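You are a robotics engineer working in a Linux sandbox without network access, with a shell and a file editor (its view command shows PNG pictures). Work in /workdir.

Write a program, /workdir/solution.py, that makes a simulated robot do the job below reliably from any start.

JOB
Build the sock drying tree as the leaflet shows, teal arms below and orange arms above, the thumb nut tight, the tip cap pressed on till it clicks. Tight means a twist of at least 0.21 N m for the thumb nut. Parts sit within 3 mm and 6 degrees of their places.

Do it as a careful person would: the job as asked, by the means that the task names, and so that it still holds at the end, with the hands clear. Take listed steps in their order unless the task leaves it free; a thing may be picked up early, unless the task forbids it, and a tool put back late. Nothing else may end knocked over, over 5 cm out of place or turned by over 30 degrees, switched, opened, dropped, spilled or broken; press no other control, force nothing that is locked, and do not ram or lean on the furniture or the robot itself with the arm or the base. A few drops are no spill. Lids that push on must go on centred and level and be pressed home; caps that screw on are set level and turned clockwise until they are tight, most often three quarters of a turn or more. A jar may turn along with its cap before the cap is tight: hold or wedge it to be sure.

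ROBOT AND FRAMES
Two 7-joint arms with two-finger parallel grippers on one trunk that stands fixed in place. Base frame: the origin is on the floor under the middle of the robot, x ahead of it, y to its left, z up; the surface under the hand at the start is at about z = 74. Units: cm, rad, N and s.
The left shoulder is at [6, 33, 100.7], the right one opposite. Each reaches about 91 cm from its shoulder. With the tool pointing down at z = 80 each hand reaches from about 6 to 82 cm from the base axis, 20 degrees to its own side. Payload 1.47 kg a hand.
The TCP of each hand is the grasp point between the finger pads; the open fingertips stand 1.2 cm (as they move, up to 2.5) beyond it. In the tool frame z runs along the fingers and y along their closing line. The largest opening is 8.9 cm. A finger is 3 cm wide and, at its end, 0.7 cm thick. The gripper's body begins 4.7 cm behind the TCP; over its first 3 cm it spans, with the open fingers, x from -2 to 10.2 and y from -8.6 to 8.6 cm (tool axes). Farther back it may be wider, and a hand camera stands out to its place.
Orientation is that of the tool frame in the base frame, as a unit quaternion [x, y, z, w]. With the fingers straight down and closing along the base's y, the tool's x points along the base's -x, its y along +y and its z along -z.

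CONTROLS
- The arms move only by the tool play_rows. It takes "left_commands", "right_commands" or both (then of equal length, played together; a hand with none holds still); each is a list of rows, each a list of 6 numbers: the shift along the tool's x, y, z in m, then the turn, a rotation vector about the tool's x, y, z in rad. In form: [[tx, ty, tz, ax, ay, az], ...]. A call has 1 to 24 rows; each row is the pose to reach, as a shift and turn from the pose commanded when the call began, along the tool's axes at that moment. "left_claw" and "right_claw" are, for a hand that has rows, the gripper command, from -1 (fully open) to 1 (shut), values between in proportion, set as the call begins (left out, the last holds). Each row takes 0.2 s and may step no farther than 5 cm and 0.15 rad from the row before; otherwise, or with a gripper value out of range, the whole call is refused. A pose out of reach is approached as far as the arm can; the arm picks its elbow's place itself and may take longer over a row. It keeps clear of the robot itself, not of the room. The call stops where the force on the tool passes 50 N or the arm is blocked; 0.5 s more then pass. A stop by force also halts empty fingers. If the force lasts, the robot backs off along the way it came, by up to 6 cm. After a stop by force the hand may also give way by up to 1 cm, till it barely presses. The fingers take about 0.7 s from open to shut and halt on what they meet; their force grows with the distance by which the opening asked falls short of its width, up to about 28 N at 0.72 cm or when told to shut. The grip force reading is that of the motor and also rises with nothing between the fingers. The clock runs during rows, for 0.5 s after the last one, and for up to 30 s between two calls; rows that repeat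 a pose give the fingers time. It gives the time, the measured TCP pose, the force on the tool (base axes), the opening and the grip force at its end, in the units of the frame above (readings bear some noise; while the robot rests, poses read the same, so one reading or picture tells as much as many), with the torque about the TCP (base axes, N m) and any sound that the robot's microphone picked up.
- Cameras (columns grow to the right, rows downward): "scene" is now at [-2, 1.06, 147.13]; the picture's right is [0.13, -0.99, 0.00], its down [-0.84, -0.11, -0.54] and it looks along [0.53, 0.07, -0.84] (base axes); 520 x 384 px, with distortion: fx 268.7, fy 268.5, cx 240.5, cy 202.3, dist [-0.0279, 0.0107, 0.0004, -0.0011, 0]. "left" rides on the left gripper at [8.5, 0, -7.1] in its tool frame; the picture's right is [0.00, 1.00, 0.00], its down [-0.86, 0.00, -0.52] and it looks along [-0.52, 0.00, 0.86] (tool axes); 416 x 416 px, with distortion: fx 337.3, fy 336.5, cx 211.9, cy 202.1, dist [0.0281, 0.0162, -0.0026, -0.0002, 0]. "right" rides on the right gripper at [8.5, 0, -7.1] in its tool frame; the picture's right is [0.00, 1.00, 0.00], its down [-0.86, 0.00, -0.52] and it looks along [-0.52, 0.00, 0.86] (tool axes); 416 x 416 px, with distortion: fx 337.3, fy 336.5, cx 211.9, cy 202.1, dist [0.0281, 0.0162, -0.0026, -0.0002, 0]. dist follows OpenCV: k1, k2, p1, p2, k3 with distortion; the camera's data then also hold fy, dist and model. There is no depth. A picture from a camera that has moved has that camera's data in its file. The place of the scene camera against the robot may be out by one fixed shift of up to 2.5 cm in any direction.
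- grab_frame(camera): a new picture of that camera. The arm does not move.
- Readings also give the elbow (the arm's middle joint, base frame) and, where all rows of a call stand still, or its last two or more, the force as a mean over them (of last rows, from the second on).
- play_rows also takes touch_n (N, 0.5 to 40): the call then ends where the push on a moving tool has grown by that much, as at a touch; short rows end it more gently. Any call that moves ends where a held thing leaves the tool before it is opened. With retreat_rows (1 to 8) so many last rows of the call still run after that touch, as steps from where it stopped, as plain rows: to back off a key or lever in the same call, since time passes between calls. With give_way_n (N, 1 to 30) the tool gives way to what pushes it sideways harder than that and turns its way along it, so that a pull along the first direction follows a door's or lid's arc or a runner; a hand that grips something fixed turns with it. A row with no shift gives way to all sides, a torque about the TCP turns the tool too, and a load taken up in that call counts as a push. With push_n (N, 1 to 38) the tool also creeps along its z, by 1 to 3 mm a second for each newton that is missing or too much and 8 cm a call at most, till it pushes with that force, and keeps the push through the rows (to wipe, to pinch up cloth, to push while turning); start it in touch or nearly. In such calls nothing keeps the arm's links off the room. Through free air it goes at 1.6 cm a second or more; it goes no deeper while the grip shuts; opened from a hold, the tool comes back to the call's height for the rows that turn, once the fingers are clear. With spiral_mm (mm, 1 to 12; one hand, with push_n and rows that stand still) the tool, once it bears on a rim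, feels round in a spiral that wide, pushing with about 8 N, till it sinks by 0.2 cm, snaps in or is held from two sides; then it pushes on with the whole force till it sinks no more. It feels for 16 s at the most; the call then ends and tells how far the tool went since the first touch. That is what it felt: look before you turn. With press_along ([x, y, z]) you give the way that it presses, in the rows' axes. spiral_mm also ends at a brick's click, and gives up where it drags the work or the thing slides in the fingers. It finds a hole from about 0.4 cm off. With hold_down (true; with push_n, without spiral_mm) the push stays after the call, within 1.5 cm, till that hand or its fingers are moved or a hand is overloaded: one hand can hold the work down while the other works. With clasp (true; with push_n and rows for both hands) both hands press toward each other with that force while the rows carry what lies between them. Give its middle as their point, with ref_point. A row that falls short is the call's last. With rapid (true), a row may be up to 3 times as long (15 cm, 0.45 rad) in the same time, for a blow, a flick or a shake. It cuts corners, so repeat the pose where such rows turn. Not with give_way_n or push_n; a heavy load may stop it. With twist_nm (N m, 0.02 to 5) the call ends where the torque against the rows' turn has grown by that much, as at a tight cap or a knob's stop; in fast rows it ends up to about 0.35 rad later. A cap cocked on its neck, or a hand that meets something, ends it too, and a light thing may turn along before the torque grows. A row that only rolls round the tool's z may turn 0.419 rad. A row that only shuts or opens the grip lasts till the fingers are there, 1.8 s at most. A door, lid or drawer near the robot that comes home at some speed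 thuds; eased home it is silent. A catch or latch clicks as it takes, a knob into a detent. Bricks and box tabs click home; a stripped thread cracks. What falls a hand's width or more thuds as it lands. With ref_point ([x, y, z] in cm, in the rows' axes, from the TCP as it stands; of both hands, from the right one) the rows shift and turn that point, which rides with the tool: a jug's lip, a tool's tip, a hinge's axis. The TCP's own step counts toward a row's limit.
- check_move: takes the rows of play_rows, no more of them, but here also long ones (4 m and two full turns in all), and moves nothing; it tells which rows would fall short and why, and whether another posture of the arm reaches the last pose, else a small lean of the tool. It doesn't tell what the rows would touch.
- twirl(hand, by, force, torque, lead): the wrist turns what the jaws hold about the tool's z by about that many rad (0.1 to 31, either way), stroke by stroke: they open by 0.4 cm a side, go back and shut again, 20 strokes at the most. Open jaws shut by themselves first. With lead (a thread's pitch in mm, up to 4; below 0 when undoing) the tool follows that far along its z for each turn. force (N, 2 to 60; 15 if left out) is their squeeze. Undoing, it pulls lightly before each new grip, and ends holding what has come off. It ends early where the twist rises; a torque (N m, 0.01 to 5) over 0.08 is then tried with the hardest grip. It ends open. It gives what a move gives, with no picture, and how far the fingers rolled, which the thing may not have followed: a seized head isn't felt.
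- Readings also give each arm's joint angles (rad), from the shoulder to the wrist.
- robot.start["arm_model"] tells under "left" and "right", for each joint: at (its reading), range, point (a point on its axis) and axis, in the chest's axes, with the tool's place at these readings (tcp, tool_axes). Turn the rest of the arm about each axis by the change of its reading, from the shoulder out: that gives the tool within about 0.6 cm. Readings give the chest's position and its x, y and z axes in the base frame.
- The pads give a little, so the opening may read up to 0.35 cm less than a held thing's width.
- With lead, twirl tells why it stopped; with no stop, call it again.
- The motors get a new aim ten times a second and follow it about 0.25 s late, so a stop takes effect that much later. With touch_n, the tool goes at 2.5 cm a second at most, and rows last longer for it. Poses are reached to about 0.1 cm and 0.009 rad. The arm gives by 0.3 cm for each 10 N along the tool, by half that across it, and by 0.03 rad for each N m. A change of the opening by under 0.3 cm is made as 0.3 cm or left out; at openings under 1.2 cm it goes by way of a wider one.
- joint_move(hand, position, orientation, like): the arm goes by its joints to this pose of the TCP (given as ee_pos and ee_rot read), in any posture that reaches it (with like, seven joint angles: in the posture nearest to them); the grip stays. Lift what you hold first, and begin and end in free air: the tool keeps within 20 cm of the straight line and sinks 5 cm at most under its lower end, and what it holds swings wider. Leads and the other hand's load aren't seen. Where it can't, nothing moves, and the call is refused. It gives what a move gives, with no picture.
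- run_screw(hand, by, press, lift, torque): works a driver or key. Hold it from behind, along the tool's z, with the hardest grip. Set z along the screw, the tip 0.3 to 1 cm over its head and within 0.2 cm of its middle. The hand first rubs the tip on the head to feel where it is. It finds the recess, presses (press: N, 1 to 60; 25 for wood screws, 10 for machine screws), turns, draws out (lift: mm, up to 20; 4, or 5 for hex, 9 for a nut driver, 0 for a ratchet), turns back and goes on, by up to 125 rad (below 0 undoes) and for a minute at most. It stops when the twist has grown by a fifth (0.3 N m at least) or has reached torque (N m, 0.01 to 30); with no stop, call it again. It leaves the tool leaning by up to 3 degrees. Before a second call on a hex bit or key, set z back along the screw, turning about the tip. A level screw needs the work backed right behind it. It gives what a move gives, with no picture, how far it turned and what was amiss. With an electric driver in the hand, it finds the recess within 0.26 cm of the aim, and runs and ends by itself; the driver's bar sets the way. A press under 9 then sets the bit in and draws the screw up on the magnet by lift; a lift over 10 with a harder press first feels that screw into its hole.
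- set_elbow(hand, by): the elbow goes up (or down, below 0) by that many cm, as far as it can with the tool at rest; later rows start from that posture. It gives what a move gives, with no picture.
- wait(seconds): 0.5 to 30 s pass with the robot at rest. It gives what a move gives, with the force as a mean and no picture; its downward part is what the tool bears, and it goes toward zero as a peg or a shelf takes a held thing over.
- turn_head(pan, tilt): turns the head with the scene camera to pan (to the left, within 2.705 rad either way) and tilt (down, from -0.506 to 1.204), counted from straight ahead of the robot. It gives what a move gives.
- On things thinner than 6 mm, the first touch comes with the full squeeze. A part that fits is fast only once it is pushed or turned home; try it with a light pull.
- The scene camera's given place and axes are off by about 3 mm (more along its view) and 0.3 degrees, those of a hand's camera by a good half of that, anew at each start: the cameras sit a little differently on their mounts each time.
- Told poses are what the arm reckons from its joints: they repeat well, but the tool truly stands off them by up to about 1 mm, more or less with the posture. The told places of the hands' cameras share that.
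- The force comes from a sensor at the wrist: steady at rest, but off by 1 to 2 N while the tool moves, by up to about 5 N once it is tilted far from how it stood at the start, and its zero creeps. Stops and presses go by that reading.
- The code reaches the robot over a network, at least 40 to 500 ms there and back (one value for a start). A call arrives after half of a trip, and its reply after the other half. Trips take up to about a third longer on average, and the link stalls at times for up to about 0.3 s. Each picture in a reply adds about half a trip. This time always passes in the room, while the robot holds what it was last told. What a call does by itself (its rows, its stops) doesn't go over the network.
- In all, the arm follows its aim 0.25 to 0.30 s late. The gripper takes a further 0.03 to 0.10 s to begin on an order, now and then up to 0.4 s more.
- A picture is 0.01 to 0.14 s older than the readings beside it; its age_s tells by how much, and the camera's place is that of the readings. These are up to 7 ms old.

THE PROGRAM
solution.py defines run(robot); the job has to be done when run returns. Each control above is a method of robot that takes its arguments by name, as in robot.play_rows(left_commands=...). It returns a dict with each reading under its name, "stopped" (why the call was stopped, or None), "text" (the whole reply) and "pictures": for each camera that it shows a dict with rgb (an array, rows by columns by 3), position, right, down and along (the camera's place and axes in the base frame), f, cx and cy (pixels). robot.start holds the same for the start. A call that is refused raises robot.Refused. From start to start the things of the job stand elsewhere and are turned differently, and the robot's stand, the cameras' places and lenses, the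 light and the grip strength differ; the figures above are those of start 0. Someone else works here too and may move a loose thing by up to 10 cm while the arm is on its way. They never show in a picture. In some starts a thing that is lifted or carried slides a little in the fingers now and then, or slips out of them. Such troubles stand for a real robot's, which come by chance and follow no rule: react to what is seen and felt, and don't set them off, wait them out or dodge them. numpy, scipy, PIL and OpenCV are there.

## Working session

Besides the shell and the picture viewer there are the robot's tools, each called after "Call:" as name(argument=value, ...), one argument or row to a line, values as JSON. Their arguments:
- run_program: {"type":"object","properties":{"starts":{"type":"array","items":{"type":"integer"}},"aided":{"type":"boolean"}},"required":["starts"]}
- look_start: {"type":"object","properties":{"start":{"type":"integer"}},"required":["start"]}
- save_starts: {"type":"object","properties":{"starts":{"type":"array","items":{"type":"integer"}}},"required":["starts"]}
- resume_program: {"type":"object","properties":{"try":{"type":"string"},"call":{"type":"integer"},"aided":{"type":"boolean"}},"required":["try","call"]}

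Start 0 reads:
t: 0.0
left_ee_pos: [41.98, 19.36, 102.9]
left_ee_rot: [0.0, 1.0, 0.003, 0.002]
left_contact_force: [0.0, 0.0, 0.0]
left_wrist_torque: [0.0, 0.0, 0.0]
left_finger_gap: 8.88
left_finger_force: 0.1
left_joint angles: [1.204, -0.433, -0.702, 2.173, -0.29, 1.319, -2.517]
left_elbow: [5.99, 42.31, 129.0]
right_ee_pos: [37.74, -10.4, 106.5]
right_ee_rot: [0.0, 1.0, 0.0, 0.0]
right_contact_force: [0.0, 0.0, 0.0]
right_wrist_torque: [0.0, 0.0, 0.0]
right_finger_gap: 8.88
right_finger_force: 0.1
right_joint angles: [0.827, -0.309, -0.178, 2.07, -0.054, 1.377, -2.473]
right_elbow: [4.0, -36.61, 130.19]
chest position: [0.01, -0.01, 100.69]
chest axes: [[1.0, 0.0004, 0.0], [-0.0004, 1.0, 0.0], [0.0, 0.0, 1.0]]
head pan, tilt: [0.129, 1.005]
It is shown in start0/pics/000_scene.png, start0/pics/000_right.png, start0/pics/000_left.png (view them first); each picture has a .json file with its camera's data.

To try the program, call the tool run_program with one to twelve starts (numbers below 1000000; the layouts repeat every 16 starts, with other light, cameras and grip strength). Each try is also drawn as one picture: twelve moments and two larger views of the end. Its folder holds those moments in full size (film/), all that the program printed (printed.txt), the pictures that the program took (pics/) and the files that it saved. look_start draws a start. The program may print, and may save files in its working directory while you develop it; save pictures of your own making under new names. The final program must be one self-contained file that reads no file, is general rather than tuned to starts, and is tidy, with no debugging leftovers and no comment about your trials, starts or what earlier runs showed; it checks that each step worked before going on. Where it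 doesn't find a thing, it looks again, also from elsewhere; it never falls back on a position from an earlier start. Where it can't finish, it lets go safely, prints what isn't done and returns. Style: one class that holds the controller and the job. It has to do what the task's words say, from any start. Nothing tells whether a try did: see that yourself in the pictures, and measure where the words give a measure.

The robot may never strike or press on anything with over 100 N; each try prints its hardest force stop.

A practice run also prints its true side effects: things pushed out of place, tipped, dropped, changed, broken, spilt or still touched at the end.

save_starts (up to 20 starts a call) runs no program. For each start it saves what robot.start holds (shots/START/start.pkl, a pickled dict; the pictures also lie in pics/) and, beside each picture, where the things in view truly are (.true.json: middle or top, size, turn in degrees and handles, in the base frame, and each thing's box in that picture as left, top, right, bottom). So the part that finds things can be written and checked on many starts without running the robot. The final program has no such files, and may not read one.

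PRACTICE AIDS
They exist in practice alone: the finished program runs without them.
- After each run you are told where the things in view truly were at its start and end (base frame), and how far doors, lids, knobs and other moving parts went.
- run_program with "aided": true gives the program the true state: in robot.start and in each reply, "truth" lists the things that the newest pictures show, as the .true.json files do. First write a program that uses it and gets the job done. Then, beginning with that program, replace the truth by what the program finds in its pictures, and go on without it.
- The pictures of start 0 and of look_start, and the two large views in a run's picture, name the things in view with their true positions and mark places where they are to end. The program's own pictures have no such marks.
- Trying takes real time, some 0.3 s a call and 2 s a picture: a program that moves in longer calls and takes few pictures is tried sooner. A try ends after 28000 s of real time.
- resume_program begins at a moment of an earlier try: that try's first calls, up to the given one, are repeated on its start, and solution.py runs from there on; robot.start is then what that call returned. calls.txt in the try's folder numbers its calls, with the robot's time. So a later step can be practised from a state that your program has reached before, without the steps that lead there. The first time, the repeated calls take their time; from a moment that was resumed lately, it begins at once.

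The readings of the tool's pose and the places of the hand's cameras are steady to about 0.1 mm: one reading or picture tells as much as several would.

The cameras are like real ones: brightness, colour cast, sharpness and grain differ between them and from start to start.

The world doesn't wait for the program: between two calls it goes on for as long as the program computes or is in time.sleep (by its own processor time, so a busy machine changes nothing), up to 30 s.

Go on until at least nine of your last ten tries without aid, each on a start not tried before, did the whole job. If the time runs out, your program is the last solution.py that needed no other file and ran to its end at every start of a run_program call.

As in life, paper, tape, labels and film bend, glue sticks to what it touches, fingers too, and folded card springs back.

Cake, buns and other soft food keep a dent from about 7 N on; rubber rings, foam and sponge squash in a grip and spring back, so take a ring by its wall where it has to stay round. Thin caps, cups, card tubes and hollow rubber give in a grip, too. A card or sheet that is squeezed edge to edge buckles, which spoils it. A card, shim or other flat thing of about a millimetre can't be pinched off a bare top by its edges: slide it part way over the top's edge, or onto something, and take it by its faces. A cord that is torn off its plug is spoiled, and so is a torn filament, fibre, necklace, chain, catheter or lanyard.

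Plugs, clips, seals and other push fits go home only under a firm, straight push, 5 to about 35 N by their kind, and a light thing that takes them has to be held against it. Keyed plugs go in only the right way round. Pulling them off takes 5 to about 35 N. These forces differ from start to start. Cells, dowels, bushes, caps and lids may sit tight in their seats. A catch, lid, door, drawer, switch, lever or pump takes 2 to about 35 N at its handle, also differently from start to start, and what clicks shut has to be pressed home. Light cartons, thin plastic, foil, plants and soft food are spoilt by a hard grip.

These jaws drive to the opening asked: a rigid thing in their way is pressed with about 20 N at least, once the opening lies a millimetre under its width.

```bash
cd /workdir && ls -laR . | head -60 && cat start0/pics/*.json && nproc && free -g && python3 -c "import sys,cv2,scipy,numpy;print(sys.version,cv2.__version__,scipy.__version__,numpy.__version__)"
```

```text
.:
total 16
drwxr-xr-x  4 agent agent 4096 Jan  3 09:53 .
drwxr-xr-x 22 root  root  4096 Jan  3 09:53 ..
drwxr-xr-x  2 agent agent 4096 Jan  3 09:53 pics
drwxr-xr-x  3 agent agent 4096 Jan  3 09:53 start0

./pics:
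total 8
drwxr-xr-x 2 agent agent 4096 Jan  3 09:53 .
drwxr-xr-x 4 agent agent 4096 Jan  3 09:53 ..

./start0:
total 12
drwxr-xr-x 3 agent agent 4096 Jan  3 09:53 .
drwxr-xr-x 4 agent agent 4096 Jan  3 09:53 ..
drwxr-xr-x 2 agent agent 4096 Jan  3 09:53 pics

./start0/pics:
total 752
drwxr-xr-x 2 agent agent   4096 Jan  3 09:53 .
drwxr-xr-x 3 agent agent   4096 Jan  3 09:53 ..
-rw-r--r-- 1 agent agent    270 Jan  1  1970 000_left.json
-rw-r--r-- 1 agent agent 220643 Jan  1  1970 000_left.png
-rw-r--r-- 1 agent agent    273 Jan  1  1970 000_right.json
-rw-r--r-- 1 agent agent 236785 Jan  1  1970 000_right.png
-rw-r--r-- 1 agent agent    272 Jan  1  1970 000_scene.json
-rw-r--r-- 1 agent agent 288491 Jan  1  1970 000_scene.png
{"position": [33.5, 19.3, 109.89], "right": [0.0003, 1.0, 0.0066], "down": [0.8546, -0.0036, 0.5192], "along": [0.5192, 0.0055, -0.8546], "f": 337.3, "cx": 211.9, "cy": 202.1, "fy": 336.5, "dist": [0.0281, 0.0162, -0.0026, -0.0002, 0], "model": "radial", "age_s": 0.025}{"position": [29.26, -10.44, 113.43], "right": [0.0007, 1.0, 0.0014], "down": [0.8559, -0.0013, 0.5171], "along": [0.5171, 0.0008, -0.8559], "f": 337.3, "cx": 211.9, "cy": 202.1, "fy": 336.5, "dist": [0.0281, 0.0162, -0.0026, -0.0002, 0], "model": "radial", "age_s": 0.034}{"position": [-2.0, 1.06, 147.13], "right": [0.1291, -0.9916, 0.0], "down": [-0.8374, -0.109, -0.5357], "along": [0.5312, 0.0691, -0.8444], "f": 268.7, "cx": 240.5, "cy": 202.3, "fy": 268.5, "dist": [-0.0279, 0.0107, 0.0004, -0.0011, 0], "model": "radial", "age_s": 0.019}2
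               total        used        free      shared  buff/cache   available
Mem:               3           0           3           0           0           3
Swap:              0           0           0
3.13.15 (main, Aug  5 2026, 12:25:43) [GCC 15.3.0] 4.12.0 1.16.1 2.3.5
```

View /workdir/start0/pics/000_scene.png

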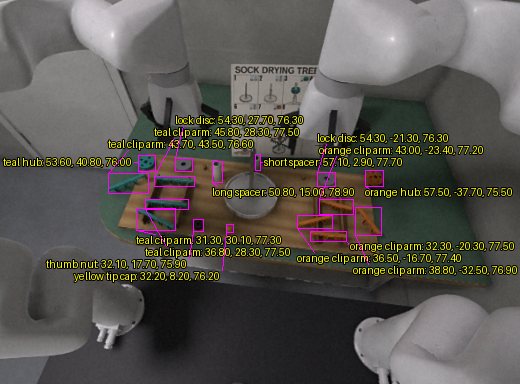

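View /workdir/start0/pics/000_right.png

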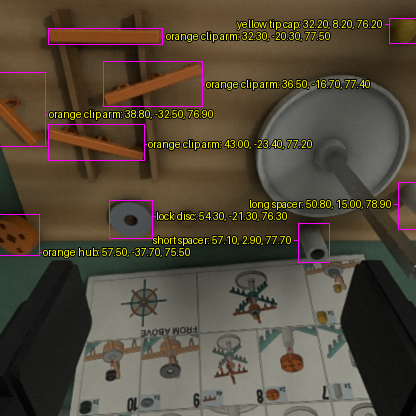

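View /workdir/start0/pics/000_left.png

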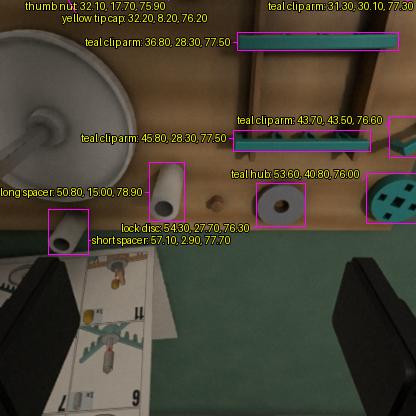

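Call:
save_starts(
  starts=[0,1,2,3,4,5,6,7,8,9,10,11,12,13,14,15],
)

```text
shots/0: start.pkl, pics/000_scene.true.json, pics/000_right.true.json, pics/000_left.true.json
shots/1: start.pkl, pics/000_scene.true.json, pics/000_right.true.json, pics/000_left.true.json
shots/2: start.pkl, pics/000_scene.true.json, pics/000_right.true.json, pics/000_left.true.json
shots/3: start.pkl, pics/000_scene.true.json, pics/000_right.true.json, pics/000_left.true.json
shots/4: start.pkl, pics/000_scene.true.json, pics/000_right.true.json, pics/000_left.true.json
shots/5: start.pkl, pics/000_scene.true.json, pics/000_right.true.json, pics/000_left.true.json
shots/6: start.pkl, pics/000_scene.true.json, pics/000_right.true.json, pics/000_left.true.json
shots/7: start.pkl, pics/000_scene.true.json, pics/000_right.true.json, pics/000_left.true.json
shots/8: start.pkl, pics/000_scene.true.json, pics/000_right.true.json, pics/000_left.true.json
shots/9: start.pkl, pics/000_scene.true.json, pics/000_right.true.json, pics/000_left.true.json
shots/10: start.pkl, pics/000_scene.true.json, pics/000_right.true.json, pics/000_left.true.json
shots/11: start.pkl, pics/000_scene.true.json, pics/000_right.true.json, pics/000_left.true.json
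shots/12: start.pkl, pics/000_scene.true.json, pics/000_right.true.json, pics/000_left.true.json
shots/13: start.pkl, pics/000_scene.true.json, pics/000_right.true.json, pics/000_left.true.json
shots/14: start.pkl, pics/000_scene.true.json, pics/000_right.true.json, pics/000_left.true.json
shots/15: start.pkl, pics/000_scene.true.json, pics/000_right.true.json, pics/000_left.true.json
```

```bash
cd /workdir && ls shots/0 shots/0/pics && cat shots/0/pics/000_scene.true.json && python3 -c "
import pickle,pprint
d=pickle.load(open('shots/0/start.pkl','rb'))
for k,v in d.items():
    if k=='pictures':
        for c,p in v.items(): print(c,{a:(b if a!='rgb' else b.shape) for a,b in p.items()})
    else: print(k, v)
"
```

```text
shots/0:
pics
start.pkl

shots/0/pics:
000_left.json
000_left.png
000_left.true.json
000_right.json
000_right.png
000_right.true.json
000_scene.json
000_scene.png
000_scene.true.json
{"time_s": 0.0, "things": [{"name": "long spacer", "centre": [50.8, 15.0, 78.9], "size": [2.8, 2.8, 7.5], "yaw": -136.0, "tilt": 0, "foot_top_z": [75.2, 82.7], "box": [212, 161, 222, 182]}, {"name": "teal hub", "centre": [53.6, 40.8, 76.0], "size": [5.8, 5.8, 1.6], "yaw": 71.0, "tilt": 0, "foot_top_z": [75.2, 76.8], "box": [138, 155, 155, 171]}, {"name": "teal clip arm", "centre": [31.3, 30.1, 77.3], "size": [12.9, 1.0, 3.5], "yaw": -108.0, "tilt": 4, "foot_top_z": [75.1, 79.5], "box": [136, 208, 175, 230]}, {"name": "teal clip arm", "centre": [36.8, 28.3, 77.5], "size": [12.9, 1.0, 3.5], "yaw": 90.0, "tilt": 0, "foot_top_z": [75.8, 79.3], "box": [145, 199, 188, 209]}, {"name": "teal clip arm", "centre": [43.7, 43.5, 76.6], "size": [12.9, 1.0, 3.5], "yaw": 117.0, "tilt": 11, "foot_top_z": [73.7, 79.5], "box": [108, 173, 148, 193]}, {"name": "teal clip arm", "centre": [45.8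, 28.3, 77.5], "size": [12.9, 1.0, 3.5], "yaw": 90.0, "tilt": 0, "foot_top_z": [75.8, 79.3], "box": [154, 176, 194, 186]}, {"name": "lock disc", "centre": [54.3, 27.7, 76.3], "size": [5.6, 5.6, 0.6], "yaw": -90.0, "tilt": 0, "foot_top_z": [76.0, 76.6], "box": [175, 158, 192, 171]}, {"name": "short spacer", "centre": [57.1, 2.9, 77.7], "size": [2.8, 2.8, 5.0], "yaw": -9.0, "tilt": 0, "foot_top_z": [75.2, 80.2], "box": [255, 154, 260, 170]}, {"name": "orange hub", "centre": [57.5, -37.7, 75.5], "size": [5.6, 5.6, 1.6], "yaw": 155.0, "tilt": 15, "foot_top_z": [73.8, 77.2], "box": [365, 170, 383, 186]}, {"name": "orange clip arm", "centre": [32.3, -20.3, 77.5], "size": [9.9, 1.0, 3.5], "yaw": -90.0, "tilt": 0, "foot_top_z": [75.8, 79.3], "box": [310, 231, 346, 241]}, {"name": "orange clip arm", "centre": [36.5, -16.7, 77.4], "size": [9.9, 1.0, 3.5], "yaw": -75.0, "tilt": 15, "foot_top_z": [74.5, 80.4], "box": [297, 215, 332, 228]}, {"name": "orange clip arm", "centre": [38.8, -32.5, 76.9], "size": [9.9, 1.0, 3.5], "yaw": -148.0, "tilt": 0, "foot_top_z": [75.2, 78.7], "box": [355, 207, 381, 235]}, {"name": "orange clip arm", "centre": [43.0, -23.4, 77.2], "size": [9.9, 1.0, 3.5], "yaw": -113.0, "tilt": 18, "foot_top_z": [74.0, 80.3], "box": [319, 199, 353, 214]}, {"name": "lock disc", "centre": [54.3, -21.3, 76.3], "size": [5.6, 5.6, 0.6], "yaw": -90.0, "tilt": 0, "foot_top_z": [76.0, 76.6], "box": [317, 172, 335, 186]}, {"name": "thumb nut", "centre": [32.1, 17.7, 75.9], "size": [3.0, 3.0, 1.4], "yaw": 95.0, "tilt": 0, "foot_top_z": [75.2, 76.6], "box": [193, 219, 203, 231]}, {"name": "yellow tip cap", "centre": [32.2, 8.2, 76.2], "size": [2.0, 2.0, 2.1], "yaw": 22.0, "tilt": 0, "foot_top_z": [75.2, 77.3], "box": [226, 224, 233, 232]}]}stopped None
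text t: 0.0
left_ee_pos: [41.98, 19.36, 102.9]
left_ee_rot: [0.0, 1.0, 0.003, 0.002]
left_contact_force: [0.0, 0.0, 0.0]
left_wrist_torque: [0.0, 0.0, 0.0]
left_finger_gap: 8.88
left_finger_force: 0.1
left_joint angles: [1.204, -0.433, -0.702, 2.173, -0.29, 1.319, -2.517]
left_elbow: [5.99, 42.31, 129.0]
right_ee_pos: [37.74, -10.4, 106.5]
right_ee_rot: [0.0, 1.0, 0.0, 0.0]
right_contact_force: [0.0, 0.0, 0.0]
right_wrist_torque: [0.0, 0.0, 0.0]
right_finger_gap: 8.88
right_finger_force: 0.1
right_joint angles: [0.827, -0.309, -0.178, 2.07, -0.054, 1.377, -2.473]
right_elbow: [4.0, -36.61, 130.19]
chest position: [0.01, -0.01, 100.69]
chest axes: [[1.0, 0.0004, 0.0], [-0.0004, 1.0, 0.0], [0.0, 0.0, 1.0]]
head pan, tilt: [0.129, 1.005]
t 0.0
left_ee_pos [41.98, 19.36, 102.9]
left_ee_rot [0.0, 1.0, 0.003, 0.002]
left_contact_force [0.0, 0.0, 0.0]
left_wrist_torque [0.0, 0.0, 0.0]
left_finger_gap 8.88
left_finger_force 0.1
left_joint angles [1.204, -0.433, -0.702, 2.173, -0.29, 1.319, -2.517]
left_elbow [5.99, 42.31, 129.0]
right_ee_pos [37.74, -10.4, 106.5]
right_ee_rot [0.0, 1.0, 0.0, 0.0]
right_contact_force [0.0, 0.0, 0.0]
right_wrist_torque [0.0, 0.0, 0.0]
right_finger_gap 8.88
right_finger_force 0.1
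right_joint angles [0.827, -0.309, -0.178, 2.07, -0.054, 1.377, -2.473]
right_elbow [4.0, -36.61, 130.19]
chest position [0.01, -0.01, 100.69]
chest axes [[1.0, 0.0004, 0.0], [-0.0004, 1.0, 0.0], [0.0, 0.0, 1.0]]
head pan, tilt [0.129, 1.005]
scene {'position': array([ -2.  ,   1.06, 147.13]), 'right': array([ 0.1291, -0.9916,  0.    ]), 'down': array([-0.8374, -0.109 , -0.5357]), 'along': array([ 0.5312,  0.0691, -0.8444]), 'f': 268.7, 'cx': 240.5, 'cy': 202.3, 'fy': 268.5, 'dist': array([-0.0279,  0.0107,  0.0004, -0.0011,  0.    ]), 'model': 'radial', 'age_s': 0.019, 'rgb': (384, 520, 3)}
right {'position': array([ 29.26, -10.44, 113.43]), 'right': array([7.0e-04, 1.0e+00, 1.4e-03]), 'down': array([ 0.8559, -0.0013,  0.5171]), 'along': array([ 5.171e-01,  8.000e-04, -8.559e-01]), 'f': 337.3, 'cx': 211.9, 'cy': 202.1, 'fy': 336.5, 'dist': array([ 0.0281,  0.0162, -0.0026, -0.0002,  0.    ]), 'model': 'radial', 'age_s': 0.034, 'rgb': (416, 416, 3)}
left {'position': array([ 33.5 ,  19.3 , 109.89]), 'right': array([3.0e-04, 1.0e+00, 6.6e-03]), 'down': array([ 0.8546, -0.0036,  0.5192]), 'along': array([ 0.5192,  0.0055, -0.8546]), 'f': 337.3, 'cx': 211.9, 'cy': 202.1, 'fy': 336.5, 'dist': array([ 0.0281,  0.0162, -0.0026, -0.0002,  0.    ]), 'model': 'radial', 'age_s': 0.025, 'rgb': (416, 416, 3)}
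arm_model {'left': {'at': [1.2048, -0.43319, -0.7018, 2.17363, -0.29042, 1.31895, -2.51694], 'range': [[-3.05433, 3.05433], [-2.02458, 2.05949], [-3.05433, 3.05433], [-0.05236, 3.15905], [-3.05433, 3.05433], [-1.65806, 3.10669], [-3.05433, 3.05433]], 'point': [[6.0, 33.0, 0.0], [6.0, 33.0, 0.0], [1.6, 44.48, 26.59], [6.07, 42.3, 28.28], [35.77, 23.62, 26.9], [35.77, 23.62, 26.9], [41.96, 19.24, 17.19]], 'axis': [[0.0, 0.0, -1.0], [0.9338, 0.3579, 0.0], [0.1502, -0.3919, -0.9076], [0.5033, 0.8205, -0.271], [-0.7862, 0.565, 0.2505], [0.5849, 0.8111, 0.0064], [-0.0027, -0.006, 1.0]], 'slides': [False, False, False, False, False, False, False], 'tcp': [42.0, 19.32, 2.21], 'tool_axes': [[-1.0, 0.0002, -0.0027], [0.0002, 1.0, 0.006], [0.0027, 0.006, -1.0]]}, 'right': {'at': [0.82694, -0.3091, -0.17733, 2.06979, -0.05393, 1.37637, -2.47313], 'range': [[-3.05433, 3.05433], [-2.02458, 2.05949], [-3.05433, 3.05433], [-0.05236, 3.15905], [-3.05433, 3.05433], [-1.65806, 3.10669], [-3.05433, 3.05433]], 'point': [[6.0, -33.0, 0.0], [6.0, -33.0, 0.0], [-0.03, -39.56, 27.91], [3.98, -36.56, 29.48], [31.79, -15.14, 30.47], [31.79, -15.14, 30.47], [37.75, -10.43, 20.77]], 'axis': [[0.0, 0.0, 1.0], [-0.7359, 0.6771, 0.0], [-0.2059, -0.2238, 0.9526], [-0.6105, 0.7902, 0.0537], [0.7701, 0.6081, -0.193], [-0.6196, 0.7849, 0.0008], [-0.0002, 0.0008, -1.0]], 'slides': [False, False, False, False, False, False, False], 'tcp': [37.75, -10.42, 5.79], 'tool_axes': [[-1.0, 0.0002, 0.0002], [0.0002, 1.0, 0.0008], [-0.0002, 0.0008, -1.0]]}}
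```

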